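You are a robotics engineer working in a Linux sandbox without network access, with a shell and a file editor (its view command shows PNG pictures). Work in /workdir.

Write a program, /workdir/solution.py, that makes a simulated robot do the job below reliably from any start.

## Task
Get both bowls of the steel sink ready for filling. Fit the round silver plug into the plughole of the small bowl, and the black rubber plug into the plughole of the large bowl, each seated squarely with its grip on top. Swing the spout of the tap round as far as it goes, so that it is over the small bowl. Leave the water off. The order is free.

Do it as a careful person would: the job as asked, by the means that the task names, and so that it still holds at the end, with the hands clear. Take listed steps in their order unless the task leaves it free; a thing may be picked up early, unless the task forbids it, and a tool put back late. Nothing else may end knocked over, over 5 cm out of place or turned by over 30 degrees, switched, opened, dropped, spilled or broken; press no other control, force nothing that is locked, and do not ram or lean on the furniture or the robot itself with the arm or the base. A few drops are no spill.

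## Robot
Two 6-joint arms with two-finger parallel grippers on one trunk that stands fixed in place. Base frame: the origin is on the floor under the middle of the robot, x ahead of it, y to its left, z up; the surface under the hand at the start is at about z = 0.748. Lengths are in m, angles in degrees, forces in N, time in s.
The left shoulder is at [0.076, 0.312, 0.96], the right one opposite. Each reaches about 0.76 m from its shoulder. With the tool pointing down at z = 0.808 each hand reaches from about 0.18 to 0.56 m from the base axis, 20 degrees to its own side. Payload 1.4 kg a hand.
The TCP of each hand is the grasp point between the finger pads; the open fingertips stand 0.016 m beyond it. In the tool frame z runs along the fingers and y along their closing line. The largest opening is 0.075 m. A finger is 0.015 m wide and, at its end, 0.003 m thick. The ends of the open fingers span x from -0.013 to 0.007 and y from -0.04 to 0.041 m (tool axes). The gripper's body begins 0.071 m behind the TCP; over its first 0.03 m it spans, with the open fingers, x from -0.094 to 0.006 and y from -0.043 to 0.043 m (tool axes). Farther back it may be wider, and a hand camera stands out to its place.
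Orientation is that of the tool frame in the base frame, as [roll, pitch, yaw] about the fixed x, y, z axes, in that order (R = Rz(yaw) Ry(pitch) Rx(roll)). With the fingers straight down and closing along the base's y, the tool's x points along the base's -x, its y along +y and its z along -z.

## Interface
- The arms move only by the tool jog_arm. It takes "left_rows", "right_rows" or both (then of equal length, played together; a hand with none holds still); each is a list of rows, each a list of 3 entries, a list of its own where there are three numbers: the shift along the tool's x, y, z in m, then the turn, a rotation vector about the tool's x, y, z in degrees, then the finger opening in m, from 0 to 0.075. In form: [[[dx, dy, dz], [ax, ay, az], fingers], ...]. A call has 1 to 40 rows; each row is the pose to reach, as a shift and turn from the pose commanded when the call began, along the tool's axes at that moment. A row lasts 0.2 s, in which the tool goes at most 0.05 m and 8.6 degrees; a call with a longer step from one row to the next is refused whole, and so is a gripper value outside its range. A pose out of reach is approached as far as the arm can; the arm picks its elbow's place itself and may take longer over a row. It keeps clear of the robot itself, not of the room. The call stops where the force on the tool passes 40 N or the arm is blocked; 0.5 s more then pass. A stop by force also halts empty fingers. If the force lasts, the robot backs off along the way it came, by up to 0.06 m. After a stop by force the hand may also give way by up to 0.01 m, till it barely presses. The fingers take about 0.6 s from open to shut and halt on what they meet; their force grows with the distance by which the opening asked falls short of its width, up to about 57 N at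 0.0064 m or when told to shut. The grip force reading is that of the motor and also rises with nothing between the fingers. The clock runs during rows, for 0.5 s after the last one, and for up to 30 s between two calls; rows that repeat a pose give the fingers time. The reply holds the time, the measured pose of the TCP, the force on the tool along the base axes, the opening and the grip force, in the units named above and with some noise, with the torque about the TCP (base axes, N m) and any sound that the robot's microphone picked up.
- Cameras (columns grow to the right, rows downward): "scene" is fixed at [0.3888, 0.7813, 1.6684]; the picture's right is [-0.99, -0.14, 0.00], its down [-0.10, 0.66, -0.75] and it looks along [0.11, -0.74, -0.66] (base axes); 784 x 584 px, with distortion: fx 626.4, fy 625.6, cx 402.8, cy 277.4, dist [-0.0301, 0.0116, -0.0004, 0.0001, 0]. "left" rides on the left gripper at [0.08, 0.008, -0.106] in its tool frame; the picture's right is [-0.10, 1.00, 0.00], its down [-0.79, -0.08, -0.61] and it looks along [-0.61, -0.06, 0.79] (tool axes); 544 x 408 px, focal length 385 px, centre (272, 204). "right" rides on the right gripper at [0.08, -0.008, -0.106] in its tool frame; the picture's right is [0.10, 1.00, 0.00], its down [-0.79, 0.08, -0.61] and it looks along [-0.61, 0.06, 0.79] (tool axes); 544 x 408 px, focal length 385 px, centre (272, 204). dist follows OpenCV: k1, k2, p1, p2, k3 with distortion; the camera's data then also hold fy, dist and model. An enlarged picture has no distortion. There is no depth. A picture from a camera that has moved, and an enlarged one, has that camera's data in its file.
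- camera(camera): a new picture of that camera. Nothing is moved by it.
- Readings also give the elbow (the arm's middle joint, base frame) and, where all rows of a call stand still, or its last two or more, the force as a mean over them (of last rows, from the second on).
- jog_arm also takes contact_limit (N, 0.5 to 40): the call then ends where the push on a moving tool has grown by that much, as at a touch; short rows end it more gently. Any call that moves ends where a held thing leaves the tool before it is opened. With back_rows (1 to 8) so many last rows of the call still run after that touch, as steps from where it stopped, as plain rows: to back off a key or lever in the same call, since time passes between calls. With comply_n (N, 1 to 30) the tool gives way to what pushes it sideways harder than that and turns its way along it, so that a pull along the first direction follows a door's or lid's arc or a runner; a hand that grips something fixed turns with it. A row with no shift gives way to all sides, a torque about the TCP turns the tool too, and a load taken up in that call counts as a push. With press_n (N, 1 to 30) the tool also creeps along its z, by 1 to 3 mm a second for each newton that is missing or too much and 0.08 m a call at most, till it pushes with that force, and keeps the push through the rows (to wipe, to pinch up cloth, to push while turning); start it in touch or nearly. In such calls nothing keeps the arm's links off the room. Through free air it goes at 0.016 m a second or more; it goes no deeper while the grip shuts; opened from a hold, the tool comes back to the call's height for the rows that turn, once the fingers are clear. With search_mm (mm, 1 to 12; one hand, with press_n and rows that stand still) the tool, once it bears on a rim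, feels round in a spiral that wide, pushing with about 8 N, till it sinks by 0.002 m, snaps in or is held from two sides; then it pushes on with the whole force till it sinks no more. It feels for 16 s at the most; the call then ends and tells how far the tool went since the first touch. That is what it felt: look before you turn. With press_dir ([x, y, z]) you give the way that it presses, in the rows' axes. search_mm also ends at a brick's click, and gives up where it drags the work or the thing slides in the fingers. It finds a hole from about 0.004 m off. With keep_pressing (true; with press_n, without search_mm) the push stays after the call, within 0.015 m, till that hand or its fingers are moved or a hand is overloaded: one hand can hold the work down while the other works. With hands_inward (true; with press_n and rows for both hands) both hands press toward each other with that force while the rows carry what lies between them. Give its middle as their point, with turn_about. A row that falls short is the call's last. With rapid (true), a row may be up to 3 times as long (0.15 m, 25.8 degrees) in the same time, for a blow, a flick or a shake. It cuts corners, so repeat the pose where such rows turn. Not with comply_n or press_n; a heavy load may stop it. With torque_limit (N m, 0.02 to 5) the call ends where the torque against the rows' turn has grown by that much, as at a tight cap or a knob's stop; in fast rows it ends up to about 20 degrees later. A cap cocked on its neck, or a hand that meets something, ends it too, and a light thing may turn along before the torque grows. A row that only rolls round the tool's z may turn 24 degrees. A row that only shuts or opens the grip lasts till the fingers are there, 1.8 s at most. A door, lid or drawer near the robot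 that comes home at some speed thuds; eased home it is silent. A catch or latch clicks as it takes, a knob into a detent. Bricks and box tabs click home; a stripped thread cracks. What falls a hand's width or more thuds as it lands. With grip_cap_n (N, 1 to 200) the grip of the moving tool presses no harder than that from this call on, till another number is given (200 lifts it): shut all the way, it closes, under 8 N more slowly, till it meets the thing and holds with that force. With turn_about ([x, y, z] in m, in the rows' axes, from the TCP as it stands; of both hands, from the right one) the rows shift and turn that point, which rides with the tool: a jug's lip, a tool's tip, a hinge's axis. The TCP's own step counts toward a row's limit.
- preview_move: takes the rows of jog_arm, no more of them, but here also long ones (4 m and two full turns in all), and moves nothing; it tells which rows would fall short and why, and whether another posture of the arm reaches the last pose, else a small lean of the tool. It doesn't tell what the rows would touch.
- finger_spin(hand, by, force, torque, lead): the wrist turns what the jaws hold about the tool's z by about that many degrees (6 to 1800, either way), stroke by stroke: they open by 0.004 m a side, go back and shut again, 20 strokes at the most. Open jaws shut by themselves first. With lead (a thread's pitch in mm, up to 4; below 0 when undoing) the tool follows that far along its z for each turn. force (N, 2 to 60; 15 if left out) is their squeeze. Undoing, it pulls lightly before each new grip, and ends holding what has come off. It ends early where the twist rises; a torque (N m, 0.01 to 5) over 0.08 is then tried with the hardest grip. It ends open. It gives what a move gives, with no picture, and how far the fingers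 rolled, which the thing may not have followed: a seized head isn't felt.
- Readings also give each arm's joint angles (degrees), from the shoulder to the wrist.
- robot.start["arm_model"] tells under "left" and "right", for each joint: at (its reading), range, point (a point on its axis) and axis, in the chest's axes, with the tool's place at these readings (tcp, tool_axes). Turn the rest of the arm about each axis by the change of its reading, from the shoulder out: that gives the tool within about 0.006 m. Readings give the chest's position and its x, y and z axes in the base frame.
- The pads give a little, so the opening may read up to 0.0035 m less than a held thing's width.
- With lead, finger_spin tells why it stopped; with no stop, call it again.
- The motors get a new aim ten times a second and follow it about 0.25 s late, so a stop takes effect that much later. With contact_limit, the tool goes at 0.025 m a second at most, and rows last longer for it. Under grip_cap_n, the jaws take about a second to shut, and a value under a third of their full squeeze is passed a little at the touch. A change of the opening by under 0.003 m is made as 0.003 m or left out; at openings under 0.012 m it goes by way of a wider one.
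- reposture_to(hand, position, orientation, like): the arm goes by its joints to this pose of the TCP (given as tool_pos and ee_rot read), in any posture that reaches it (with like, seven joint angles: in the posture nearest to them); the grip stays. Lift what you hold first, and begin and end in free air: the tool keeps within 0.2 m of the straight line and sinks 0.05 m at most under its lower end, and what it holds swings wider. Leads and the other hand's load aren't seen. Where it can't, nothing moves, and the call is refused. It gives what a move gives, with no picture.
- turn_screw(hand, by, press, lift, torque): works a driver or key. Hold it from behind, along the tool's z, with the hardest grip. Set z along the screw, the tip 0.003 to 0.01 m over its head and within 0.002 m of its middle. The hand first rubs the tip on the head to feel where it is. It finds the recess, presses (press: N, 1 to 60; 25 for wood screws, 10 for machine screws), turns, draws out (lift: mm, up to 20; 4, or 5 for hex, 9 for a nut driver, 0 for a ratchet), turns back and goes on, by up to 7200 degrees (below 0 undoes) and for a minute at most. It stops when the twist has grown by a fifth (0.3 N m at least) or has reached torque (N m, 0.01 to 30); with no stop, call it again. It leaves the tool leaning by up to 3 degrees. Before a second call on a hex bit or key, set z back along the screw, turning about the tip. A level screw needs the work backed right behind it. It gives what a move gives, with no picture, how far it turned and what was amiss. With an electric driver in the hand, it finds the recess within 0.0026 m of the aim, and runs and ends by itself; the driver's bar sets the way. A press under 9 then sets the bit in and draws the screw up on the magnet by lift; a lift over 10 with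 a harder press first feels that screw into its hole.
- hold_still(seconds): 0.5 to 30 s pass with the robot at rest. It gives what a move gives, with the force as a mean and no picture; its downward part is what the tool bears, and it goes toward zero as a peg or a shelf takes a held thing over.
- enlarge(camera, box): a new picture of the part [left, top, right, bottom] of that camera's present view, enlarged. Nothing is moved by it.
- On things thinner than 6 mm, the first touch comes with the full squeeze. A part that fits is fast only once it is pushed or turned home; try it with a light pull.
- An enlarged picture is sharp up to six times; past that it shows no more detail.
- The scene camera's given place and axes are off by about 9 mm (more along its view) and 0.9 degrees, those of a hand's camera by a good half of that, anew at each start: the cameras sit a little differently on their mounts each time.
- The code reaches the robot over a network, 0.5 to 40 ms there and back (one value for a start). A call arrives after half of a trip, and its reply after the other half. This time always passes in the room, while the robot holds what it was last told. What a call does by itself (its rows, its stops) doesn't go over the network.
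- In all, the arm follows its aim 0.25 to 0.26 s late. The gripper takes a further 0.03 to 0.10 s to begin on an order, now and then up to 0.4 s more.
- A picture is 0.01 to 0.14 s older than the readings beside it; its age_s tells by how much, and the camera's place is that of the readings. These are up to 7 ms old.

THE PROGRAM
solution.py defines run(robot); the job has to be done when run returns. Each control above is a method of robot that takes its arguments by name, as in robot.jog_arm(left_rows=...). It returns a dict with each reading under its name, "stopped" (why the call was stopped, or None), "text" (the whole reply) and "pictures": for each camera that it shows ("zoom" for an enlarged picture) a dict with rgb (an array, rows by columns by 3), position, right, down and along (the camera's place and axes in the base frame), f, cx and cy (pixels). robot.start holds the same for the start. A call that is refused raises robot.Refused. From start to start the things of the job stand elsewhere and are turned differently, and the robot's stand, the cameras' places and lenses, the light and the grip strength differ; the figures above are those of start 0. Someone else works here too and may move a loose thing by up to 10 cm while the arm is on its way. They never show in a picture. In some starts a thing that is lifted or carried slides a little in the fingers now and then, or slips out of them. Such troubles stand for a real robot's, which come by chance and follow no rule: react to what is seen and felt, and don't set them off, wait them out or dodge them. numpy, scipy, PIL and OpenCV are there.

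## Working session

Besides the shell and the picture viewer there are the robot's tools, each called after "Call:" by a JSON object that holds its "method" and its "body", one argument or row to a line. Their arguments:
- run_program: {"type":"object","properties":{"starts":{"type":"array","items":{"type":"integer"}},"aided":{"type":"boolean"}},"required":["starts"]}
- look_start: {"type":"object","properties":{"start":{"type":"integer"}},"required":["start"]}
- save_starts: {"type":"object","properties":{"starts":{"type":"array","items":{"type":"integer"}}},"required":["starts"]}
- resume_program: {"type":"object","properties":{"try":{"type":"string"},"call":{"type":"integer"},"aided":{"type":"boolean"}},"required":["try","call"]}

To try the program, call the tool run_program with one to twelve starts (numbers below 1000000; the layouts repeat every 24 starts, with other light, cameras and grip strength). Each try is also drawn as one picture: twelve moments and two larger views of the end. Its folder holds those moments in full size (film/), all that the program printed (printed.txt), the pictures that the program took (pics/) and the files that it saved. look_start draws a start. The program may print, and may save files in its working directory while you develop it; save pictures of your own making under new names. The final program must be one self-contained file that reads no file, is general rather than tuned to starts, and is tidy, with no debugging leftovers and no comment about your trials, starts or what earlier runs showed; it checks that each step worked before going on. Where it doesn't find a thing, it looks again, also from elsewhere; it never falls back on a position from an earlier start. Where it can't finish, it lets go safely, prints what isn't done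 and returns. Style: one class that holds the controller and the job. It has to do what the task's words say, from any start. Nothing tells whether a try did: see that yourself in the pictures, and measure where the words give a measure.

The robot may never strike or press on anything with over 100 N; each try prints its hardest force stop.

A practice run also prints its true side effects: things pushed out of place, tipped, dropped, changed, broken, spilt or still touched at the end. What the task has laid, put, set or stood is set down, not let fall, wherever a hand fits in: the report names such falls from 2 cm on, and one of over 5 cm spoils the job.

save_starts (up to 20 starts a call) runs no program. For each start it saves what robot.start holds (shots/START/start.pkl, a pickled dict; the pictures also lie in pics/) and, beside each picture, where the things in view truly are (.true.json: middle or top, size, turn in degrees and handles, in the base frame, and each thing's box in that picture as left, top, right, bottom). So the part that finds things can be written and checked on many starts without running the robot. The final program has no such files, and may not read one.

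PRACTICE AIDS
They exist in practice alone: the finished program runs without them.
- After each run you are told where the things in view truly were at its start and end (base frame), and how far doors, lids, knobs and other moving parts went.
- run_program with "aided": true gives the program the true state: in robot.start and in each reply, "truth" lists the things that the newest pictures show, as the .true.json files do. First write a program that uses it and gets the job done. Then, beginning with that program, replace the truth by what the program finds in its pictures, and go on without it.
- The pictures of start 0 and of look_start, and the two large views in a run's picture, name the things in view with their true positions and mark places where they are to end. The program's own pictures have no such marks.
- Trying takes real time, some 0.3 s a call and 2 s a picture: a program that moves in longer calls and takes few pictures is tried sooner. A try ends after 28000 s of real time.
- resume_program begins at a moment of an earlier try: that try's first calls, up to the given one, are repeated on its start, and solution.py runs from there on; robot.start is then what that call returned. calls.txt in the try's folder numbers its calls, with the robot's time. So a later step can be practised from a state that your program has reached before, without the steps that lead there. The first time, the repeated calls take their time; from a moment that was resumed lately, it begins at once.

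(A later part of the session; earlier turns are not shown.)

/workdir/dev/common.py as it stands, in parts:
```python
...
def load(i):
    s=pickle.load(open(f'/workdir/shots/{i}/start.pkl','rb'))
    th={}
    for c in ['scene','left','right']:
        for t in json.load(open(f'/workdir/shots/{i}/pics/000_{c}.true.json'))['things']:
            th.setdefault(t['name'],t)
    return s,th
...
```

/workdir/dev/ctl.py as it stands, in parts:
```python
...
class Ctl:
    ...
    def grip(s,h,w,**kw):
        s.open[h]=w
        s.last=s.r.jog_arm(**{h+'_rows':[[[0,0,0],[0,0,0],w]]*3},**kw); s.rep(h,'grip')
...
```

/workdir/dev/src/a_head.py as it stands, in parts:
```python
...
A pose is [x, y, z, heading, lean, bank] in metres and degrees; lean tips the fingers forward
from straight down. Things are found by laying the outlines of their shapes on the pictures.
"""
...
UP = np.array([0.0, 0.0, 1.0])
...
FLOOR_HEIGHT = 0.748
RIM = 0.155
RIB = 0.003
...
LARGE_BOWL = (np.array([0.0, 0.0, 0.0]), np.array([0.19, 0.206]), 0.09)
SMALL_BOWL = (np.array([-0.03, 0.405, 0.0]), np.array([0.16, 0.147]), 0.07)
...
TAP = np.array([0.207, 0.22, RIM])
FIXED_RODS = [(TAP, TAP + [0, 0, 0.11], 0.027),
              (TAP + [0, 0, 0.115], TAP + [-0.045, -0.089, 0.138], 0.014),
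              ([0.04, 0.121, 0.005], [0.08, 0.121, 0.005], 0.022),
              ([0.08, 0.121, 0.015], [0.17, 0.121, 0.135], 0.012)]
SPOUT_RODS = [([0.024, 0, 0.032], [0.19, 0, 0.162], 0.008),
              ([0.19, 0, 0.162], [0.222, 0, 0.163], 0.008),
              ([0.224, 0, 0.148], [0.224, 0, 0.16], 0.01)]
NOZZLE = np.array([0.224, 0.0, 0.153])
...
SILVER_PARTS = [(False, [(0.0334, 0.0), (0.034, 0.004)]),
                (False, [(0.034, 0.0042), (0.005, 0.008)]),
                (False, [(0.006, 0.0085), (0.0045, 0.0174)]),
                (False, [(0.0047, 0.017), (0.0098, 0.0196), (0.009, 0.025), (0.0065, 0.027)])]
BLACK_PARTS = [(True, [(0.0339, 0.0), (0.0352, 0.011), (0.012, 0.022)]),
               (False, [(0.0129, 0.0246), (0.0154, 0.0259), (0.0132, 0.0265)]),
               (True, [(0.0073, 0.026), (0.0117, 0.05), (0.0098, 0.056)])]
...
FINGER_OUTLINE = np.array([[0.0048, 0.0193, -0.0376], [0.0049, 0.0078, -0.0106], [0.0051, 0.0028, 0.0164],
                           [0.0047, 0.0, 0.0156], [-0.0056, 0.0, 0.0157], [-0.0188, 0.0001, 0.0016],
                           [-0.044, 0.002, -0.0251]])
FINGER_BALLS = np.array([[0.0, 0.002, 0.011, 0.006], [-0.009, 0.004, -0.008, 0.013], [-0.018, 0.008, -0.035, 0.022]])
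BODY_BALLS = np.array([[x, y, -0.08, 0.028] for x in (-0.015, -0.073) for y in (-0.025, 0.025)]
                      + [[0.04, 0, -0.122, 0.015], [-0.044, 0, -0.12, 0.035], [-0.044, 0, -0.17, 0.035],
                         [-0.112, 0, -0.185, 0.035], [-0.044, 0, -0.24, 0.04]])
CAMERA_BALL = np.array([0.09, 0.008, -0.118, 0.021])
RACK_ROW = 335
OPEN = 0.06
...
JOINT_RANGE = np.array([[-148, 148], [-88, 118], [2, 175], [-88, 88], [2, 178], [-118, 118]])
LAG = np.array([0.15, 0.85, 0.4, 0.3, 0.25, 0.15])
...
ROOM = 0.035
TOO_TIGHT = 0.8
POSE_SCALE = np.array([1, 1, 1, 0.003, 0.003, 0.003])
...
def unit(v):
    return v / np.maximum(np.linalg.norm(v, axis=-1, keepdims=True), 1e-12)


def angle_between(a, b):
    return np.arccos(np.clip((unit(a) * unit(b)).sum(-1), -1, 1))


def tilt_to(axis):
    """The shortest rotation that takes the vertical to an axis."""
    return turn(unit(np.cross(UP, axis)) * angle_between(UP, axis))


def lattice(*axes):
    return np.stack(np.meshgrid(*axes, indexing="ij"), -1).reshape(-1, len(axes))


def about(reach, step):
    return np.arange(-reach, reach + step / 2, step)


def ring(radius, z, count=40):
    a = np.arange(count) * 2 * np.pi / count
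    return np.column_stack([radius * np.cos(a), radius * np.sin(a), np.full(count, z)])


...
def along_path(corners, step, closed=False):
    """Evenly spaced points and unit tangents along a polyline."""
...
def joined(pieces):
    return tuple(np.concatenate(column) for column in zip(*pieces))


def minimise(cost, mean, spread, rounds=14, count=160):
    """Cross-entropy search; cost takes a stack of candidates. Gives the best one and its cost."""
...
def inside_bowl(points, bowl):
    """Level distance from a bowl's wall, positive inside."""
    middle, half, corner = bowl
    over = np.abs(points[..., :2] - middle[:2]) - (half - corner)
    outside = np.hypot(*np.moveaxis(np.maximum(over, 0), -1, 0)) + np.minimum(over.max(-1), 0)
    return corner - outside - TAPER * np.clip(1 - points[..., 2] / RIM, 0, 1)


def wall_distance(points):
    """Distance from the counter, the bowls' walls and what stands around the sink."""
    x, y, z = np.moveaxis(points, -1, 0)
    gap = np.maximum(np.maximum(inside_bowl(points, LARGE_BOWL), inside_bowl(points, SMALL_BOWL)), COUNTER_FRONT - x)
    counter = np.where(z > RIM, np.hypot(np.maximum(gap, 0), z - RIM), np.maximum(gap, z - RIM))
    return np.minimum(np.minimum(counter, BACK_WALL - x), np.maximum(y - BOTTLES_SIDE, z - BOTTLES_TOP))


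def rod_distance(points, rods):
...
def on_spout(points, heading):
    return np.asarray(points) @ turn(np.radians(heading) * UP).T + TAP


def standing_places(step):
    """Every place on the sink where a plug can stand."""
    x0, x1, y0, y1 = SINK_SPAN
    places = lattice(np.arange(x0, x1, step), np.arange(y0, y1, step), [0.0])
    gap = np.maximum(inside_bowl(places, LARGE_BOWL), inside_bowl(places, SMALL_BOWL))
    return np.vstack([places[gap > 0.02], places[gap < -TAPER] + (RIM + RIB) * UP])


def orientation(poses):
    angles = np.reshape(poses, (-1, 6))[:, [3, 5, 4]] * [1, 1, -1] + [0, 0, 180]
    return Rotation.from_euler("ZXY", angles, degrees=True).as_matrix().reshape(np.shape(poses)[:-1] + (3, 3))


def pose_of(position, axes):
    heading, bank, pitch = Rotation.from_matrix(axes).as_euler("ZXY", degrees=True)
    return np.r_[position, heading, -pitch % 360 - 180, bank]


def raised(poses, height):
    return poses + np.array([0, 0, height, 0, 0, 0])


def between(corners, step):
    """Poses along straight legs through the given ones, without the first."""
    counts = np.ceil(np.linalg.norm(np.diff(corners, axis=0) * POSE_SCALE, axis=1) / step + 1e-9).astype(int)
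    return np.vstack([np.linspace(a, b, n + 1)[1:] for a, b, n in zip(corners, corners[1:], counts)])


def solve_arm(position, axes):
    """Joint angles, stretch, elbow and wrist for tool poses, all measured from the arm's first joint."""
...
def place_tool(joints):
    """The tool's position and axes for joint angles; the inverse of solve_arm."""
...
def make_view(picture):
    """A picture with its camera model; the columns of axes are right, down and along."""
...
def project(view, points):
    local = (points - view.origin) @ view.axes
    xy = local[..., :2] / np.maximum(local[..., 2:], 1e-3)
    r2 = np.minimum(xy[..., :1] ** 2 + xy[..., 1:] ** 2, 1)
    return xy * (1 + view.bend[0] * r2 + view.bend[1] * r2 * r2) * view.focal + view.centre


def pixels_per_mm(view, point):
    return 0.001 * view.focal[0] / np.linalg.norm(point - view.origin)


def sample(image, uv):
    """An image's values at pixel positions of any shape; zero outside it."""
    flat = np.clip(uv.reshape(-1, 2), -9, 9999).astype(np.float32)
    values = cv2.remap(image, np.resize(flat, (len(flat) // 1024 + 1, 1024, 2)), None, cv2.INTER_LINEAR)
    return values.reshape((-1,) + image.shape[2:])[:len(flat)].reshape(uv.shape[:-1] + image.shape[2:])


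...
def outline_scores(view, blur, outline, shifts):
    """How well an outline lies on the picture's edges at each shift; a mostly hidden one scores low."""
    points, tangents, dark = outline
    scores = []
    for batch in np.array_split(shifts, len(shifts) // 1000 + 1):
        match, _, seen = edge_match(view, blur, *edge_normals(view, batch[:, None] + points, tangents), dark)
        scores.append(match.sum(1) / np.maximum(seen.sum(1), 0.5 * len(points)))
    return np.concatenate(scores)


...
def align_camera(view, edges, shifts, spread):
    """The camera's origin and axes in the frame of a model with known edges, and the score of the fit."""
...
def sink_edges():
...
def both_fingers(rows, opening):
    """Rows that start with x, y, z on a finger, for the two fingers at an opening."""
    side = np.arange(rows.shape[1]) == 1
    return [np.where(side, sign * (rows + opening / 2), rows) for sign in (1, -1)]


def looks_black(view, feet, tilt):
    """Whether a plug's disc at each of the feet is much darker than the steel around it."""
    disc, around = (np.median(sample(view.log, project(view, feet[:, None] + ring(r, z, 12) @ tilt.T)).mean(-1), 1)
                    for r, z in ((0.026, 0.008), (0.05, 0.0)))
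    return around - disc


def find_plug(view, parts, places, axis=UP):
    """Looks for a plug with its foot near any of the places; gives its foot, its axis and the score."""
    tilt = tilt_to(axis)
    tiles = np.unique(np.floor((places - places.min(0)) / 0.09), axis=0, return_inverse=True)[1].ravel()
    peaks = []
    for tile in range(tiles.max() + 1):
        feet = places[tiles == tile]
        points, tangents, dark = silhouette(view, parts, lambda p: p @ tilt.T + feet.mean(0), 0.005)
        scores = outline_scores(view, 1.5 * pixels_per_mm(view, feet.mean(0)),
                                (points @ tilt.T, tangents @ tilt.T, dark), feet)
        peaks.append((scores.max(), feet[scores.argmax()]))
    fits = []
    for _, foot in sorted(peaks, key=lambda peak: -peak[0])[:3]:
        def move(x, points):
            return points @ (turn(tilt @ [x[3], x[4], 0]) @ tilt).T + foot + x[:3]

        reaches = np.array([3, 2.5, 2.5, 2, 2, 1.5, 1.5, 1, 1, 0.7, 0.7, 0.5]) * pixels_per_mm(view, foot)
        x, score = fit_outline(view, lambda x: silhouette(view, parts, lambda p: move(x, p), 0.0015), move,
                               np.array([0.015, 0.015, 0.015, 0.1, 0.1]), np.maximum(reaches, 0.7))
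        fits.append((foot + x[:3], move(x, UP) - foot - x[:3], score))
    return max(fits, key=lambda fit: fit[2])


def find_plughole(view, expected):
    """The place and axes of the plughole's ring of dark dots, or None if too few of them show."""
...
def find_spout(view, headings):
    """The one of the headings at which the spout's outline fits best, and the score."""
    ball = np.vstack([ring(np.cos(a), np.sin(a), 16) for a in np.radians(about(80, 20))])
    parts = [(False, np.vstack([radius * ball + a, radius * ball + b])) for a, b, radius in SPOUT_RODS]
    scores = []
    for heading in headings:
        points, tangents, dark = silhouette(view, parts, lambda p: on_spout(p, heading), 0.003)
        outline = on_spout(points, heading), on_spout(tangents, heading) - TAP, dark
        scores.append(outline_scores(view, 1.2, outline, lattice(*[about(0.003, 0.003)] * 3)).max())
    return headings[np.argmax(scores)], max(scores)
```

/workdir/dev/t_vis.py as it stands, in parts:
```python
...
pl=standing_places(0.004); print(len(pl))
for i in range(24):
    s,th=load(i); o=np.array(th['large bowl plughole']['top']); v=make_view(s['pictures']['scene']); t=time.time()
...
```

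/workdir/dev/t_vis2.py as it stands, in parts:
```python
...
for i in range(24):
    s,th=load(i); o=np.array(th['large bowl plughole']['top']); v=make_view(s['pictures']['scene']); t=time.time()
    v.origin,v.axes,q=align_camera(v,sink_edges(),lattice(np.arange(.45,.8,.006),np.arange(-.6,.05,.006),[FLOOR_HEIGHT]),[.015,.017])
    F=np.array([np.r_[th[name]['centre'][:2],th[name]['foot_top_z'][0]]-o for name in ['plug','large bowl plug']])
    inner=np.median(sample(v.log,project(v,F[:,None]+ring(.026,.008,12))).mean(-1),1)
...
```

View /tmp/t.png

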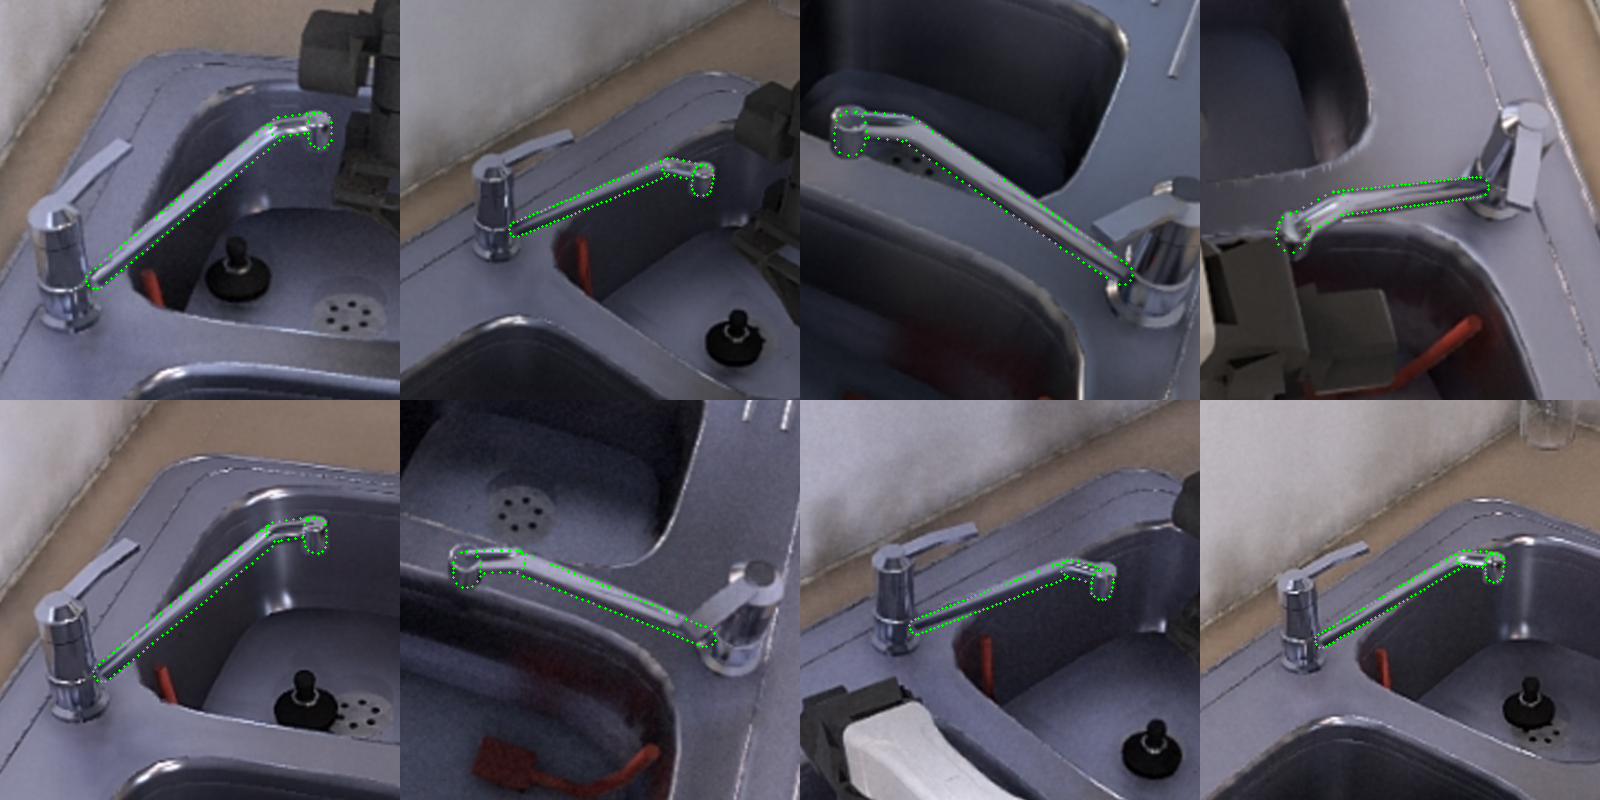

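```bash
cd /workdir/dev/src; python - <<'E'
s=open('a_head.py').read()
s=s.replace('''def looks_black(view, feet, tilt):
    """Whether a plug's disc at each of the feet is much darker than the steel around it."""
    disc, around = (np.median(sample(view.log, project(view, feet[:, None] + ring(r, z, 12) @ tilt.T)).mean(-1), 1)
                    for r, z in ((0.026, 0.008), (0.05, 0.0)))
    return around - disc
''','''def wrong_tone(view, parts, feet, tilt):
    """For a bright plug: whether its disc at each of the feet would be much darker than the steel around it."""
    disc, around = (np.median(sample(view.log, project(view, feet[:, None] + ring(r, z, 12) @ tilt.T)).mean(-1), 1)
                    for r, z in ((0.026, 0.008), (0.05, 0.0)))
    return (around - disc > 0.6) & (not parts[0][0])
''')
s=s.replace('''                                (points @ tilt.T, tangents @ tilt.T, dark), feet)
''','''                                (points @ tilt.T, tangents @ tilt.T, dark), feet) - wrong_tone(view, parts, feet, tilt)
''')
s=s.replace('''        fits.append((foot + x[:3], move(x, UP) - foot - x[:3], score))
''','''        found = foot + x[:3]
        fits.append((found, move(x, UP) - found, score - wrong_tone(view, parts, found[None], tilt)[0]))
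''')
s=s.replace("np.maximum(seen.sum(1), 0.5 * len(points))","np.maximum(seen.sum(1), 0.5 * len(points) + 1)")
s=s.replace('''        outline = on_spout(points, heading), on_spout(tangents, heading) - TAP, dark
        scores.append(outline_scores(view, 1.2, outline, lattice(*[about(0.003, 0.003)] * 3)).max())
''','''        thin = (points[:, 0] > 0.17) | (np.arange(len(points)) % 4 == 0)
        outline = on_spout(points[thin], heading), on_spout(tangents[thin], heading) - TAP, dark[thin]
        scores.append(outline_scores(view, pixels_per_mm(view, TAP), outline, lattice(*[about(0.004, 0.002)] * 3)).max())
''').replace("lambda p: on_spout(p, heading), 0.003)","lambda p: on_spout(p, heading), 0.002)")
s=s.replace('''    """The one of the headings at which the spout's outline fits best, and the score."""''','''    """The heading at which the spout's outline fits best, and the score; nozzle and tube count alike."""''')
open('a_head.py','w').write(s)
E
cat > b_job.py <<'E'


class SinkJob:
    """The controller of the two arms, and the job. A step that does not work raises RuntimeError."""

    def __init__(self, robot):
        self.robot, self.state = robot, robot.start
        self.arms = [self.make_arm("left", 1), self.make_arm("right", -1)]
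        self.plugs = [self.make_plug("silver plug", SILVER_PARTS, 0.029, self.arms[0], SMALL_BOWL),
                      self.make_plug("black plug", BLACK_PARTS, 0.048, self.arms[1], LARGE_BOWL)]
        self.places = standing_places(0.004)
        self.scene_mount = None
        self.spout, self.swung = None, False

    def make_arm(self, side, sign):
        """origin and twist turn the arm's readings into the sink's frame; doubt is how far off that may be."""
        arm = SimpleNamespace(side=side, sign=sign, base=np.array([0.06, 0.3 * sign, 0.96]), origin=np.zeros(3),
                              twist=np.eye(3), doubt=0.04, opening=self.state[f"{side}_grip_width"], load=None)
        arm.aim = self.joints(arm)
        return arm

    @staticmethod
    def make_plug(name, parts, grip_height, arm, bowl):
        return SimpleNamespace(name=name, arm=arm, hole=bowl[0], grip_height=grip_height, foot=None, seated=False,
                               disc_top=parts[0][1][1][1], top=parts[-1][1][-1][1],
                               parts=[(dark, np.vstack([ring(r, z) for r, z in steps])) for dark, steps in parts])

    # Readings

    def tool(self, arm):
        """The tool's position and axes in the sink's frame."""
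        axes = Rotation.from_euler("xyz", self.state[f"{arm.side}_ee_rot"], degrees=True).as_matrix()
        return self.state[f"{arm.side}_tool_pos"] - arm.origin, axes @ arm.twist

    def pose(self, arm):
        return pose_of(*self.tool(arm))

    def posture(self, arm, poses):
        return solve_arm(poses[..., :3] + arm.origin - arm.base, orientation(poses) @ arm.twist.T)

    def joints(self, arm):
        return self.posture(arm, self.pose(arm))[0]

    def anchor(self, arm, seen, known, error):
        """Corrects the arm's readings by a landmark that is at known, but was seen elsewhere and turned by error."""
        position, axes = self.tool(arm)
        arm.twist = arm.twist @ axes.T @ error.T @ axes
        arm.origin = arm.origin + position + (seen - position) @ error - known

    # Motion

    def jog(self, arm, rows, **options):
        self.state = self.robot.jog_arm(**{f"{arm.side}_rows": rows}, **options)
        if self.state["stopped"]:
            arm.aim = self.joints(arm)
        if arm.load and self.state[f"{arm.side}_grip_width"] < 0.005:
            arm.load = None
            raise RuntimeError("it slipped out of the fingers")
        if self.state["stopped"]:
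            raise RuntimeError(f"the {arm.side} arm was stopped: {self.state['stopped']}")

    def glide(self, arm, poses, pushing=False):
        """Goes through the poses, one a row, with each joint's command leading by its lag."""
        for batch in np.array_split(self.posture(arm, poses)[0], len(poses) // 30 + 1):
            position, axes = place_tool(arm.aim)
            last = self.joints(arm)
            lead, rows = np.clip(arm.aim - last, -1.5 * LAG, 1.5 * LAG), []
            for joints in batch:
                lead = np.clip(lead + 6 * (joints - last), np.minimum(lead, -LAG), np.maximum(lead, LAG))
                last = joints
                to_position, to_axes = place_tool(joints + lead)
                rows.append([((to_position - position) @ axes).tolist(),
                             Rotation.from_matrix(axes.T @ to_axes).as_rotvec(degrees=True).tolist(), arm.opening])
            arm.aim = last + lead
            self.jog(arm, [[[a / 2 for a in shift], [a / 2 for a in spin], arm.opening] for shift, spin, _ in rows[:1]]
                     + rows + rows[-1:])
            if not pushing:
                arm.aim = self.joints(arm) + np.clip(arm.aim - self.joints(arm), -1.5 * LAG, 1.5 * LAG)

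    def settle(self, arm, pose):
        """Goes slowly and straight to a pose nearby, and corrects what friction leaves over."""
        for _ in range(5):
            self.glide(arm, between([self.pose(arm), pose], 0.008))
            miss = np.abs(self.pose(arm) - pose)[:3]
            if np.all(miss < [0.0015, 0.0015, 0.0025]) or miss.max() > 0.02:
                break
        if miss.max() > 0.006:
            raise RuntimeError(f"the {arm.side} hand does not get to its place")

    def rise(self, arm, height):
        self.glide(arm, between([self.pose(arm), raised(self.pose(arm), height)], 0.008))

    def set_fingers(self, arm, opening):
        arm.opening = opening
        self.jog(arm, [[[0, 0, 0], [0, 0, 0], opening]] * 4)

    def press_down(self, arm, force):
        down = -UP @ self.tool(arm)[1]
        self.jog(arm, [[[0, 0, 0], [0, 0, 0], arm.opening]] * 14, press_n=force, press_dir=down.tolist())
        arm.aim = self.joints(arm)

    def travel(self, arm, goal):
        self.glide(arm, between(self.route(arm, self.pose(arm), goal), 0.018))
        if np.linalg.norm(self.pose(arm)[:3] - goal[:3]) > 0.025:
            raise RuntimeError(f"the {arm.side} hand does not get to its place")

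    def park(self, arm):
        self.travel(arm, np.r_[[0.27, 0.38 * arm.sign, 1.05] - arm.origin, 20 * arm.sign, 25, 0])

    # Planning

    def balls(self, arm):
        """Balls that cover the fingers and what they hold, and balls that cover the rest of the hand."""
        front = both_fingers(FINGER_BALLS, 0.02 if arm.load else arm.opening)
        if arm.load:
            foot, axis = arm.load
            front.append(np.column_stack([ring(0.027, 0.008, 10) @ tilt_to(axis).T + foot, np.full(10, 0.009)]))
        return np.vstack(front), np.vstack([BODY_BALLS, CAMERA_BALL * [1, arm.sign, 1, 1]])

    def clearance(self, points, loose=True):
        """Distance from everything but the floor of the bowls; the spout and the plugs count if loose."""
        rods = list(FIXED_RODS)
        if loose and self.spout is not None:
            rods += [(on_spout(a, self.spout), on_spout(b, self.spout), radius) for a, b, radius in SPOUT_RODS]
        gap = np.minimum(wall_distance(points), rod_distance(points, rods))
        for plug in self.plugs:
            if loose and plug.foot is not None:
                x, y, z = np.moveaxis(points - plug.foot, -1, 0)
                for radius, top in ((0.035, plug.disc_top), (0.012, plug.top)):
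                    gap = np.minimum(gap, np.hypot(np.maximum(np.hypot(x, y) - radius, 0), np.maximum(z - top, 0)))
        return gap

    def tightness(self, arm, poses, loose=True):
        """For each pose, how tight it is for each part of the arm, for its reach and for each joint."""
        joints, stretch, elbow, wrist = self.posture(arm, poses)
        balls = np.vstack(self.balls(arm))
        hand = poses[..., None, :3] + balls[:, :3] @ orientation(poses).swapaxes(-1, -2)
        forearm = np.stack([wrist + share * (elbow - wrist) for share in (0.25, 0.5)], -2) + arm.base - arm.origin
        points = np.concatenate([hand, forearm], -2)
        gap = np.minimum(self.clearance(points, loose), points[..., 2] + 0.01) - np.r_[balls[:, 3], 0.038, 0.038]
        spare = np.minimum(joints - JOINT_RANGE[:, 0], JOINT_RANGE[:, 1] - joints)
        return np.maximum(np.concatenate([1 - gap / ROOM, (stretch[..., None] - 0.49) / 0.024, 1 - spare / 10], -1), 0)

    @staticmethod
    def penalty(tight):
        return (tight ** 3).sum(-1) + 100 * np.maximum(tight.max(-1) - TOO_TIGHT, 0)

    def route(self, arm, start, goal):
        """The corners of a short way between two poses that keeps clear of everything."""
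        def tightest(corners):
            return self.tightness(arm, between(corners, 0.006)).max()

        def corners_of(vias):
            ends = [np.broadcast_to(end, vias.shape[:-2] + (1, 6)) for end in (start, goal)]
            return np.concatenate([ends[0], vias, ends[1]], -2)

        def cost(vias):
            corners = corners_of(vias)
            legs = np.diff(corners, axis=1)
            poses = corners[:, :-1, None] + np.linspace(0.125, 1, 8)[:, None] * legs[:, :, None]
            penalty = self.penalty(self.tightness(arm, poses))
            return (np.linalg.norm(legs * POSE_SCALE, axis=-1) * (1 + 10 * penalty.mean(-1))).sum(-1) \
                + 0.3 * penalty.max((1, 2))

        ends = self.tightness(arm, np.array([start, goal])).max(1)
        if tightest([start, goal]) < max(0.2, ends.max() + 0.02) and ends[1] < TOO_TIGHT:
            return np.array([start, goal])
        straight, over = np.linspace(start, goal, 4)[1:3], np.array([start, goal])
        over[:, 2] = np.maximum(over[:, 2], RIM + 0.1)
        spread = np.array([0.03, 0.03, 0.03, 8, 8, 0])
        vias, _ = min((minimise(cost, guess, spread, count=80) for guess in (straight, over)), key=lambda best: best[1])
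        if tightest(corners_of(vias)) > max(TOO_TIGHT + 0.05, ends[0] + 0.05):
            raise RuntimeError(f"the {arm.side} hand has no clear way")
        return corners_of(vias)

    @staticmethod
    def heading_to(arm, point):
        x, y, _ = point + arm.origin - arm.base
        return np.degrees(np.arctan2(y, x))

    def viewpoint(self, arm, target, radius, wish):
        """A pose near the wished one, and no lower, from which the hand's camera sees all of a round target."""
        eye, camera_axes, field = arm.mount
        front = self.balls(arm)[0]
        shade = np.arcsin(front[:, 3] / np.linalg.norm(front[:, :3] - eye, axis=1))
        shares = np.linspace(0.1, 0.8, 8)

        def cost(poses):
            axes = orientation(poses)
            sight = np.einsum("ni,nij->nj", target - poses[:, :3], axes) - eye
            size = radius / np.linalg.norm(sight, axis=1)
            x, y, z = (sight @ camera_axes).T
            x, y = np.arctan2([x, y], z)
            line = poses[:, None, :3] + (eye + shares[:, None] * sight[:, None]) @ axes.swapaxes(1, 2)
            faults = np.column_stack([
                np.abs(x) + size - field[0], size - y - field[1], y + size - 0.5 * field[1],
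                shade + size[:, None] - angle_between(sight[:, None], front[:, :3] - eye),
                (shares * radius - self.clearance(line, loose=False)) / 0.2, (wish[2] - poses[:, 2]) / 0.1])
            return (self.penalty(self.tightness(arm, poses)) + (np.maximum(faults / 0.03, 0) ** 2).sum(1)
                    + (((poses - wish) * POSE_SCALE / 0.08) ** 2).sum(1))

        return minimise(cost, wish, np.array([0.03, 0.04, 0.02, 12, 8, 0]), rounds=20)[0]

    def overview(self, arm, target, aside=0.0):
        """A viewpoint for a place on the sink from well above the rim."""
        wish = np.r_[target[0] - 0.1, target[1] + aside, RIM + 0.09, self.heading_to(arm, target), 10, 0]
        return self.viewpoint(arm, target, 0.06, wish)

    def hand_poses(self, arm, point, leans):
        """For each lean: poses with the tool at a point, over a fan of headings."""
        headings = self.heading_to(arm, point) + about(50, 5)
        angles = lattice(leans, headings, [0.0])[:, [1, 0, 2]].reshape(len(leans), -1, 3)
        return np.concatenate([np.broadcast_to(point, angles.shape), angles], -1)

    def working_cost(self, arm, poses):
        """The cost of working at each pose and a little above it, with the headings nearest to straight cheapest."""
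        swing = self.posture(arm, poses)[0][..., 4] - 90
        return sum(self.penalty(self.tightness(arm, raised(poses, height), loose))
                   for height, loose in ((0.0, False), (0.03, True))) + 0.2 * (swing / 30) ** 2

    def choose_grasp(self, plug):
        """The grasp of a plug whose lean also suits the plughole best."""
        leans = np.arange(0.0, 63, 2)
        picks, puts = (self.hand_poses(plug.arm, foot + plug.grip_height * UP, leans) for foot in (plug.foot, plug.hole))
        pick_costs, put_costs = (self.working_cost(plug.arm, poses) for poses in (picks, puts))
        best = (pick_costs.min(1) + np.minimum(put_costs.min(1), 4) + 0.01 * leans).argmin()
        grasp = picks[best, pick_costs[best].argmin()]
        if self.tightness(plug.arm, grasp, loose=False).max() > 0.95:
            raise RuntimeError("it is out of reach")
        return grasp

    def placing_pose(self, arm, goal, headings):
        """The best pose that stands the held plug squarely on a goal, and how tight it is just above."""
        foot, axis = arm.load
        lean, bank = np.degrees([np.arctan2(-axis[0], -axis[2]), np.arcsin(axis[1])])
        poses = lattice([0.0], [0.0], [0.0], headings, [lean], [bank])
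        poses[:, :3] = goal - orientation(poses) @ foot
        best = poses[self.working_cost(arm, raised(poses, 0.005)).argmin()]
        return best, self.tightness(arm, raised(best, 0.005)).max()

    @staticmethod
    def pushing_poses(headings, skew, lean):
        """Poses with the flank of the shut fingers against the nozzle, for the spout at each of the headings."""
        poses = np.array([np.r_[on_spout(NOZZLE + [0, 0.019, 0], heading), heading - 180 + skew, lean, 0]
                          for heading in headings])
        poses[:, :3] += orientation(poses) @ [0.01, 0, 0.012]
        return poses

    def plan_stroke(self):
        """The arm, spout headings and poses for the push that can take the spout farthest."""
        headings = np.arange(self.spout + 11, 118, -2.5)
        strokes = []
        for arm in self.arms:
            for skew, lean in lattice(np.arange(-30, 41, 10), np.arange(40, 91, 5)):
                poses = self.pushing_poses(headings, skew, lean)
                tight = self.tightness(arm, poses, loose=False)
                count = np.r_[tight.max(1) > 0.7, True].argmax()
                cost = self.penalty(tight[:count]).sum() / 20 + (skew / 40) ** 2 + ((lean - 65) / 40) ** 2 - count
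                strokes.append((cost, arm, headings[:count], poses[:count]))
        _, arm, headings, poses = min(strokes, key=lambda stroke: stroke[0])
        if len(poses) < 8:
            raise RuntimeError("it is out of reach")
        return arm, headings, poses

    # Sight

    def calibrate_hand(self, arm):
        """Finds where the hand's camera sits from the outline of the fingers in its first picture."""
        view = make_view(self.robot.start["pictures"][arm.side])
        position, axes = self.tool(arm)
        view.origin, view.axes = (view.origin - position) @ axes, axes.T @ view.axes
        edges = joined(along_path(finger, 0.0015) for finger in both_fingers(FINGER_OUTLINE, arm.opening))
        shifts = lattice(about(0.014, 0.001), about(0.014, 0.001), about(0.016, 0.002)) @ view.axes.T
        eye, camera_axes, score = align_camera(view, edges, shifts, [0.005, 0.008])
        if score < 0.5:
            eye, camera_axes = view.origin, view.axes
        arm.mount = eye, camera_axes, np.arctan(view.centre / view.focal) - 0.04

    def locate_sink(self):
        """Finds the sink in the scene camera; between tries the hands go up, out of its sight."""
        picture = self.robot.start["pictures"]["scene"]
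        shifts = lattice(np.arange(0.45, 0.8, 0.006), np.arange(-0.6, 0.05, 0.006), [FLOOR_HEIGHT])
        for arm in self.arms + [None]:
            view = make_view(picture)
            *self.scene_mount, score = align_camera(view, sink_edges(), shifts, [0.015, 0.017])
            if score > 0.45:
                break
            if arm is None:
                raise RuntimeError("the sink is not to be seen")
            pose = self.pose(arm)
            self.glide(arm, between([pose, np.r_[pose[:2], 1.05, pose[3], 25, 0]], 0.018))
            picture = self.robot.camera(camera="scene")["pictures"]["scene"]
        for arm in self.arms:
            arm.origin = np.r_[(view.origin - self.scene_mount[0])[:2], FLOOR_HEIGHT]

    def scene_view(self):
        view = make_view(self.robot.camera(camera="scene")["pictures"]["scene"])
        view.origin, view.axes = self.scene_mount
        return view

    def hand_view(self, arm):
        """A picture from the resting hand, with the fingers and their rack masked."""
        self.state = self.robot.hold_still(seconds=0.5)
        view = make_view(self.robot.camera(camera=arm.side)["pictures"][arm.side])
        position, axes = self.tool(arm)
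        view.origin, view.axes = position + axes @ arm.mount[0], axes @ arm.mount[1]
        view.free[RACK_ROW:] = 0
        outline = np.vstack([FINGER_OUTLINE, [[0.005, 0.035, -0.06], [-0.06, 0.002, -0.05]]])
        for finger in both_fingers(outline, self.state[f"{arm.side}_grip_width"]):
            hull = cv2.convexHull(project(view, position + finger @ axes.T).round().astype(np.int32))
            cv2.fillConvexPoly(view.free, hull, 0)
            cv2.polylines(view.free, [hull], True, 0, 5)
        return view

    def sight_plug_from_afar(self, plug):
        view = self.scene_view()
        foot, _, score = find_plug(view, plug.parts, self.places)
        if score < 0.6:
            return False
        ground = 0.0 if foot[2] < RIM / 2 else RIM + RIB
        plug.foot = foot + (foot - view.origin) * (ground - foot[2]) / (foot[2] - view.origin[2])
        return True

    def sight_plug(self, plug, reach):
        """Looks with the hand for the standing plug within reach of its last place, or anywhere if it has none."""
        arm, view = plug.arm, self.hand_view(plug.arm)
        places = self.places[sample(view.free, project(view, self.places + 0.02 * UP)) > 0]
        if plug.foot is not None:
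            places = places[np.linalg.norm(places - plug.foot, axis=1) < reach]
            places = np.vstack([places, plug.foot + lattice(*[about(0.006, 0.002)] * 3)])
        if arm.doubt > 0.02:
            places = np.vstack([places + height * UP for height in about(0.03, 0.015)])
        if not len(places):
            return False
        foot, axis, score = find_plug(view, plug.parts, places)
        if score < 0.6 or angle_between(axis, UP) > np.radians(15):
            return False
        if arm.doubt:
            position = self.tool(arm)[0]
            known = position + (foot - position) @ tilt_to(axis)
            known[2] = 0.0 if known[2] < RIM / 2 else RIM + RIB
            if plug.foot is not None and np.linalg.norm(known - plug.foot) < arm.doubt:
                known = plug.foot
            self.anchor(arm, foot, known, tilt_to(axis))
            foot, axis, arm.doubt = known, UP, 0.02
        plug.foot, plug.tilt = foot, np.degrees(angle_between(axis, UP))
        return True

    def sight_load(self, plug):
        """Measures how the plug sits in the fingers."""
        arm = plug.arm
        for reach in (0.009, 0.021):
            view = self.hand_view(arm)
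            position, axes = self.tool(arm)
            places = position + axes @ arm.load[0] + lattice(*[about(reach, 0.003)] * 3)
            foot, axis, score = find_plug(view, plug.parts, places, axes @ arm.load[1])
            if score > 0.45:
                arm.load = (foot - position) @ axes, axis @ axes
                return True
        return False

    def sight_plughole(self, plug):
        found = find_plughole(self.hand_view(plug.arm), plug.hole)
        if found:
            self.anchor(plug.arm, found[0], plug.hole, found[1])
            plug.arm.doubt = 0.0
        return bool(found)

    def locate_plug(self, plug):
        """Searches with the scene camera, then with the hand over the likely places."""
        likely = [plug.hole] if plug.foot is None else [plug.foot, plug.hole]
        if self.sight_plug_from_afar(plug):
            return
        plug.foot = None
        sweep = [[0.08, 0.0, 0.0], [0.0, -0.1, 0.0], [0.0, 0.1, 0.0]] if plug.hole[1] < TAP[1] else \
            [[-0.1, 0.63, RIM], [-0.1, 0.8, RIM], [0.05, 0.7, RIM]]
        for target in likely + sweep:
            self.travel(plug.arm, self.overview(plug.arm, np.array(target)))
            if self.sight_plug(plug, np.inf):
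                return
        self.park(plug.arm)
        if not self.sight_plug_from_afar(plug):
            raise RuntimeError("it is not to be seen")

    def locate_spout(self):
        """Measures the spout's heading with the scene camera, or else with a hand's."""
        headings = np.arange(128.0, 240)
        heading, score = find_spout(self.scene_view(), headings)
        for arm in self.arms:
            if score < 0.45:
                self.park(arm)
                heading, score = max(find_spout(self.scene_view(), headings), find_spout(self.hand_view(arm), headings),
                                     key=lambda found: found[1])
        if score < 0.45:
            raise RuntimeError("it is not to be seen")
        self.spout = heading

    # The job

    def look_closely(self, plug, pose):
        """Looks at the standing plug from near a grasping pose, with the fingertips above its grip."""
        wish = raised(pose, plug.top + 0.026 - plug.grip_height)
        self.travel(plug.arm, self.viewpoint(plug.arm, plug.foot + 0.012 * UP, 0.015, wish))
        return self.sight_plug(plug, 0.13)

    def pick_up(self, plug):
        arm = plug.arm
        self.set_fingers(arm, OPEN)
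        if arm.doubt:
            self.travel(arm, self.overview(arm, plug.hole))
            self.sight_plughole(plug)
        if plug.foot is None:
            self.locate_plug(plug)
        if np.linalg.norm(self.pose(arm)[:3] - plug.foot) > 0.12:
            self.travel(arm, self.overview(arm, plug.foot))
            if not self.sight_plug(plug, 0.15):
                self.locate_plug(plug)
        for _ in range(5):
            before = plug.foot
            if not self.look_closely(plug, self.choose_grasp(plug)):
                self.travel(arm, self.overview(arm, plug.foot))
                if not self.sight_plug(plug, 0.15):
                    self.locate_plug(plug)
            elif np.linalg.norm(plug.foot - before) < 0.015:
                break
        else:
            raise RuntimeError("it is not to be seen from close by")
        grasp = self.choose_grasp(plug)
        self.travel(arm, raised(grasp, 0.025))
        for _ in range(3):
            self.settle(arm, grasp)
            if not self.sight_plug(plug, 0.02):
                raise RuntimeError("it is not between the fingers")
            grasp[:3] = plug.foot + plug.grip_height * UP
            miss = np.abs(self.pose(arm) - grasp)[:3].max()
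            if miss < 0.003:
                break
            if miss > 0.015:
                raise RuntimeError("it is not between the fingers")
        self.set_fingers(arm, 0.0)
        if not 0.01 < self.state[f"{arm.side}_grip_width"] < 0.03:
            raise RuntimeError("the fingers missed its grip")
        position, axes = self.tool(arm)
        arm.load = (plug.foot - position) @ axes * [1, 0, 1], UP @ axes
        taken_from, plug.foot = plug.foot, None
        self.rise(arm, 0.02)
        self.sight_load(plug)
        return taken_from

    def measure_plughole(self, plug):
        """Looks past the held plug at the plughole, from nearly the posture in which it will be set in."""
        arm = plug.arm
        for aside in (0.0, 0.07, -0.07, 0.0):
            pose, _ = self.placing_pose(arm, plug.hole, self.heading_to(arm, plug.hole) + about(50, 5))
            self.travel(arm, self.viewpoint(arm, plug.hole, 0.03 + arm.doubt, raised(pose, 0.03) + [0, aside, 0, 0, 0, 0]))
            before = arm.origin
            if self.sight_plughole(plug) and np.linalg.norm(arm.origin - before) < 0.015:
                return
        if arm.doubt:
            raise RuntimeError("its plughole is not to be seen")

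    def set_down(self, plug, goals):
        """Stands the held plug on the first of the goals that the hand can get at, presses it home and lets go."""
        arm = plug.arm
        for goal in goals:
            pose, tight = self.placing_pose(arm, goal, self.heading_to(arm, goal) + about(50, 5))
            if tight < TOO_TIGHT:
                break
        self.travel(arm, raised(pose, 0.02))
        for tries_left in (2, 1, 0):
            self.sight_load(plug)
            pose, _ = self.placing_pose(arm, goal, pose[3:4])
            self.settle(arm, raised(pose, 0.008))
            self.press_down(arm, 12)
            self.sight_load(plug)
            position, axes = self.tool(arm)
            foot = position + axes @ arm.load[0]
            if np.abs(foot - goal)[:2].max() < 0.003 and abs(foot[2] - goal[2]) < 0.006 or not tries_left:
                break
            self.rise(arm, 0.018)
        arm.load, plug.foot = None, foot
        self.set_fingers(arm, OPEN)
        self.rise(arm, 0.03)

    def fit_plug(self, plug):
        taken_from = self.pick_up(plug)
        self.measure_plughole(plug)
        half_way = plug.hole + 0.07 * unit((taken_from - plug.hole) * [1, 1, 0])
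        self.set_down(plug, [plug.hole, half_way, taken_from])
        if not self.look_closely(plug, raised(self.pose(plug.arm), -0.03)):
            raise RuntimeError("it is not where it was set down")
        plug.seated = np.linalg.norm((plug.foot - plug.hole)[:2]) < 0.005 and plug.tilt < 6

    def push_spout(self):
        """One stroke on the spout; it is swung home when the hand gets no farther."""
        self.locate_spout()
        arm, headings, poses = self.plan_stroke()
        self.set_fingers(arm, 0.0)
        self.travel(arm, poses[0])
        behind = []
        for step in range(1, len(poses)):
            self.glide(arm, poses[step:step + 1], pushing=True)
            reached = np.linalg.norm(poses[:, :3] - self.pose(arm)[:3], axis=1)
            behind.append(reached[step])
            print("push", headings[step], (self.pose(arm) - poses[step]).round(3), self.state[f"{arm.side}_ft_force"])
            if behind[-1] > 0.025:
                break
        stalled = behind[-1] > 0.025
        self.glide(arm, poses[max(step - 7, 0):step][::-1], pushing=True)
        self.spout = headings[reached.argmin()]
        self.park(arm)
        felt = self.spout
        self.locate_spout()
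        nozzle = on_spout(NOZZLE, self.spout)
        self.swung = stalled and abs(self.spout - felt) < 10 and inside_bowl(nozzle, SMALL_BOWL) > 0.02

    def recover(self, arm):
        """Sets down what the hand holds, opens it and takes it up and away."""
        if arm.load:
            self.press_down(arm, 5)
            arm.load = None
        self.set_fingers(arm, OPEN)
        self.rise(arm, 0.03)

    def run(self):
        for arm in self.arms:
            self.calibrate_hand(arm)
        self.locate_sink()
        self.locate_spout()
        for arm in self.arms:
            self.park(arm)
        for plug in self.plugs:
            self.locate_plug(plug)
            for _ in range(4):
                try:
                    self.fit_plug(plug)
                except RuntimeError as trouble:
                    print(f"{plug.name}: {trouble}")
                    self.recover(plug.arm)
                if plug.seated:
                    break
            self.park(plug.arm)
        for _ in range(4):
            self.push_spout()
            if self.swung:
                break


def run(robot):
    SinkJob(robot).run()
E
cat a_head.py b_job.py > ../main.py; cd ..; sed -i 's/for i in range(24):/for i in range(0,24,1):/' t_vis.py; python t_vis.py | cut -d']' -f3-
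```

```text
32321
 0.77 [ 4.  0. -3.] 0.84 0.51 [ 0. -6. -6.] 0.82 0.31 203.0 0.62 0.37 [0.8 2.4 1. ]
 0.8 [ 3. -1. -6.] 0.86 0.52 [ 0. -7. -7.] 0.87 0.38 204.0 0.63 0.42 [0.7 2.3 0.9]
 0.6 [-16.   3.  11.] 0.7 0.51 [ 5. -7. -8.] 0.86 0.34 204.0 0.64 0.46 [0.7 2.1 1. ]
 0.85 [ 125. -744. -153.] 0.58 0.58 [-0. -5. 10.] 0.88 0.33 206.0 0.62 0.44 [0.7 2.2 1. ]
 0.8 [ 101. -685. -157.] 0.56 0.56 [ 1. -3.  7.] 0.92 0.35 205.0 0.59 0.31 [0.7 2.2 1. ]
 0.79 [-2. -2. -2.] 0.61 0.45 [-3. -3. 14.] 0.54 0.39 205.0 0.63 0.29 [0.7 2.2 0.9]
 0.67 [-14.  10.  13.] 0.59 0.49 [  6. -12. -12.] 0.84 0.31 202.0 0.67 0.4 [0.7 2.2 1. ]
 0.79 [-4.  0. -1.] 0.83 0.48 [  3. -10. -10.] 0.87 0.44 204.0 0.64 0.32 [0.7 2.3 0.9]
 0.76 [ 2. 10. 11.] 0.84 0.46 [ -1. -11. -10.] 0.69 0.39 205.0 0.63 0.34 [0.7 2.2 1. ]
 0.81 [2. 2. 6.] 0.87 0.55 [  5. -16. -21.] 0.89 0.42 205.0 0.65 0.42 [0.8 2.1 0.9]
 0.78 [-4. -4. -5.] 0.77 0.47 [ 4. -7. -8.] 0.8 0.28 203.0 0.64 0.4 [0.8 2.5 1. ]
 0.86 [-3. -1.  3.] 0.78 0.58 [-3.  8.  3.] 0.71 0.44 204.0 0.62 0.33 [0.7 2.2 1. ]
 0.75 [-4. -1. -1.] 0.77 0.56 [ 3. -5. -6.] 0.76 0.35 203.0 0.62 0.49 [0.7 2.3 1.1]
 0.85 [  32. -632. -151.] 0.46 0.46 [-0. -1.  8.] 0.87 0.38 205.0 0.54 0.33 [0.8 2.3 1. ]
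 0.62 [-7.  4.  0.] 0.57 0.49 [ 7. -9. -6.] 0.86 0.38 205.0 0.61 0.4 [0.7 2.2 1. ]
 0.81 [-2.  3.  8.] 0.89 0.43 [ 1. -0. -2.] 0.85 0.36 204.0 0.64 0.26 [0.7 2.4 1. ]
 0.76 [ 1. -1. -7.] 0.91 0.44 [-0. -6. -6.] 0.89 0.45 204.0 0.66 0.3 [0.8 2.2 1. ]
 0.86 [  87. -727. -160.] 0.55 0.55 [ 3. -2. 18.] 0.9 0.36 200.0 0.58 0.38 [0.7 2.1 0.9]
 0.76 [-4.  2.  6.] 0.71 0.45 [ 2. -6. -9.] 0.68 0.41 202.0 0.67 0.4 [0.8 2.3 1. ]
 0.8 [ 3. -1. -2.] 0.9 0.46 [-0.  1. -2.] 0.92 0.4 206.0 0.63 0.36 [0.7 2.2 1. ]
 0.72 [-3.  0.  1.] 0.49 0.45 [ 2.  0. -1.] 0.89 0.34 205.0 0.66 0.43 [0.8 2.2 1. ]
 0.62 [-0. -0. -5.] 0.57 0.47 [ 4. -9. -9.] 0.87 0.4 205.0 0.64 0.47 [0.7 2.1 1. ]
 0.71 [ 3. -0. -8.] 0.66 0.5 [ 3. -6. -4.] 0.81 0.36 203.0 0.68 0.38 [0.7 2.3 1. ]
 0.77 [-1. -2.  5.] 0.5 0.38 [-2. -6.  5.] 0.84 0.33 207.0 0.55 0.38 [0.7 2.1 0.9]
```

```bash
cd /workdir/dev; cat > fake.py <<'E'
import sys,time,importlib
import numpy as np
import main as M
from main import *
from common import load
class Fake:
    def __init__(s,st):
        s.start=st; s.st={k:v for k,v in st.items() if k!='pictures'}; s.st['stopped']=None; s.job=None; s.calls=0
    def jog_arm(s,**kw):
        s.calls+=1
        for h in['left','right']:
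            rows=kw.get(h+'_rows')
            if not rows: continue
            assert len(rows)<=40
            P=np.array([[0,0,0]]+[r[0] for r in rows]); W=Rotation.from_rotvec([[0,0,0]]+[r[1] for r in rows],degrees=True)
            assert np.linalg.norm(np.diff(P,axis=0),axis=1).max()<0.05,np.linalg.norm(np.diff(P,axis=0),axis=1)
            a=np.degrees((W[:-1].inv()*W[1:]).magnitude()); assert a.max()<8.6,a
            arm=s.job.arms[h=='right']
            p,R=place_tool(arm.aim-np.clip(arm.aim-s.job.joints(arm),-LAG,LAG)); p=p+arm.base
            if 'press_n' in kw: p=np.array(s.st[h+'_tool_pos'])-[0,0,.008]
            s.st=dict(s.st); s.st[h+'_tool_pos']=p; s.st[h+'_ee_rot']=Rotation.from_matrix(R).as_euler('xyz',degrees=True); s.st[h+'_grip_width']=max(rows[-1][2],.019)
        return s.st
class J(SinkJob):
    def calibrate_hand(s,arm): arm.mount=np.array([.0795,.008*arm.sign,-.106]),np.array([[-.1*arm.sign,.995,0],[-.788,-.079*arm.sign,-.61],[-.607,-.061*arm.sign,.792]]).T,np.arctan(np.array([272,204])/385)-.04
    def locate_sink(s):
        for a in s.arms: a.origin=s.o
    def locate_spout(s):
        if s.spout is None: s.spout=204
    def sight_plug_from_afar(s,p): p.foot=s.T[p.name]; return True
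    def sight_plug(s,p,r): p.tilt=0; return True
    def sight_load(s,p): return True
    def sight_plughole(s,p): p.arm.doubt=0; return True
    def route(s,arm,a,b):
        t=time.time(); c=super().route(arm,a,b); s.note.append(f'r{len(c)-2}:{s.tightness(arm,between(c,.006)).max():.2f}'); s.tr+=time.time()-t
        return c
    def viewpoint(s,arm,target,radius,wish):
        v=super().viewpoint(arm,target,radius,wish); s.note.append('V'+str(((v-wish)*[1e3,1e3,1e3,1,1,1]).round().astype(int)[:5].tolist()).replace(' ','')); return v
    def choose_grasp(s,p):
        g=super().choose_grasp(p); s.note.append(f'G({g[3]:.0f},{g[4]:.0f},{s.tightness(p.arm,g,False).max():.2f})'); return g
    def placing_pose(s,arm,goal,h):
        g,t=super().placing_pose(arm,goal,h)
        if len(h)>1: s.note.append(f'P({g[3]:.0f},{g[4]:.0f},{t:.2f})')
        return g,t
    def push_spout(s):
        arm,h,poses=s.plan_stroke(); s.note.append(f'S({arm.side[0]},{h[0]:.0f}-{h[-1]:.0f},skew{poses[0,3]-h[0]+180:.0f},lean{poses[0,4]:.0f})')
        s.set_fingers(arm,0); s.travel(arm,poses[0]); k=(h>=138).sum(); s.glide(arm,poses[1:k]); s.glide(arm,poses[k-5:k][::-1]); s.spout=h[k-1]; s.park(arm); s.swung=h[-1]<131
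    def park(s,arm): super().park(arm); s.note.append('|\n  ' if V else '|')
V=len(sys.argv)>1
for i in ([int(a) for a in sys.argv[1:]] or range(24)):
    st,th=load(i); r=Fake(st); j=J(r); r.job=j; j.o=np.array(th['large bowl plughole']['top']); j.note=[]; j.tr=0
    j.T={n:np.r_[th[k]['centre'][:2],th[k]['foot_top_z'][0]]-j.o for n,k in[('silver plug','plug'),('black plug','large bowl plug')]}
    t=time.time()
    try: j.run()
    except RuntimeError as e: print('FAIL',e)
    notes=j.note if V else [n for k,n in enumerate(j.note) if n[0] in 'GPS|' and n not in j.note[:k]]+['maxroute',max(n[3:] for n in j.note if n[0]=='r')]
    print(i,[p.seated for p in j.plugs],j.swung,f'{time.time()-t:.0f}s {j.tr:.0f}s',r.calls,*notes)
E
python fake.py 0 11
```

```text
0 [True, True] True 5s 4s 42 r0:0.92 |
   r2:0.06 |
   V[-17,9,0,1,1] r0:0.19 V[8,-2,48,0,3] r0:0.15 G(6,18,0.56) V[1,0,13,0,0] r0:0.17 G(6,18,0.56) r0:0.43 P(-32,18,0.60) V[14,70,41,8,-1] r2:0.49 P(-32,18,0.60) r2:0.41 V[1,0,13,0,0] r0:0.25 r2:0.15 |
   V[-7,0,0,0,1] r0:0.13 V[-67,3,0,0,12] r0:0.38 G(-4,46,0.18) V[-29,1,1,0,-3] r0:0.31 G(-4,46,0.18) r0:0.52 P(24,46,0.60) V[8,-88,0,-2,-12] r0:0.68 P(24,46,0.60) r0:0.23 V[-17,-14,3,4,-8] r2:0.37 r2:0.38 |
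   S(r,215-130,skew40,lean90) r0:0.56 r0:0.06 |
  
11 [True, True] True 5s 4s 50 r0:0.00 |
   r0:0.00 |
   V[-43,25,0,1,7] r0:0.32 V[7,13,48,3,3] r0:0.23 G(-6,32,0.52) V[2,0,12,0,0] r0:0.16 G(-6,32,0.52) r0:0.40 P(-35,32,0.60) V[-4,53,41,15,-7] r2:0.79 P(-35,32,0.60) r0:0.83 V[6,-4,9,-1,2] r0:0.34 r2:0.26 |
   V[-28,2,0,0,5] r0:0.23 V[-96,6,0,-1,16] r0:0.45 G(-5,60,0.48) V[-42,-2,0,0,-10] r0:0.40 G(-5,60,0.48) r0:0.49 P(-35,60,0.60) V[-34,81,0,3,-39] r0:0.73 P(-35,60,0.60) r0:0.43 V[-23,26,0,-7,-15] r2:0.34 r2:0.30 |
   S(r,215-135,skew30,lean90) r2:0.11 r0:0.01 |
   S(l,151-118,skew20,lean80) r0:0.16 r2:0.21 |
  /workdir/dev/main.py:510: UserWarning: Gimbal lock detected. Setting third angle to zero since it is not possible to uniquely determine all angles.
  self.jog(arm, [[[a / 2 for a in shift], [a / 2 for a in spin], arm.opening] for shift, spin, _ in rows[:1]]
```

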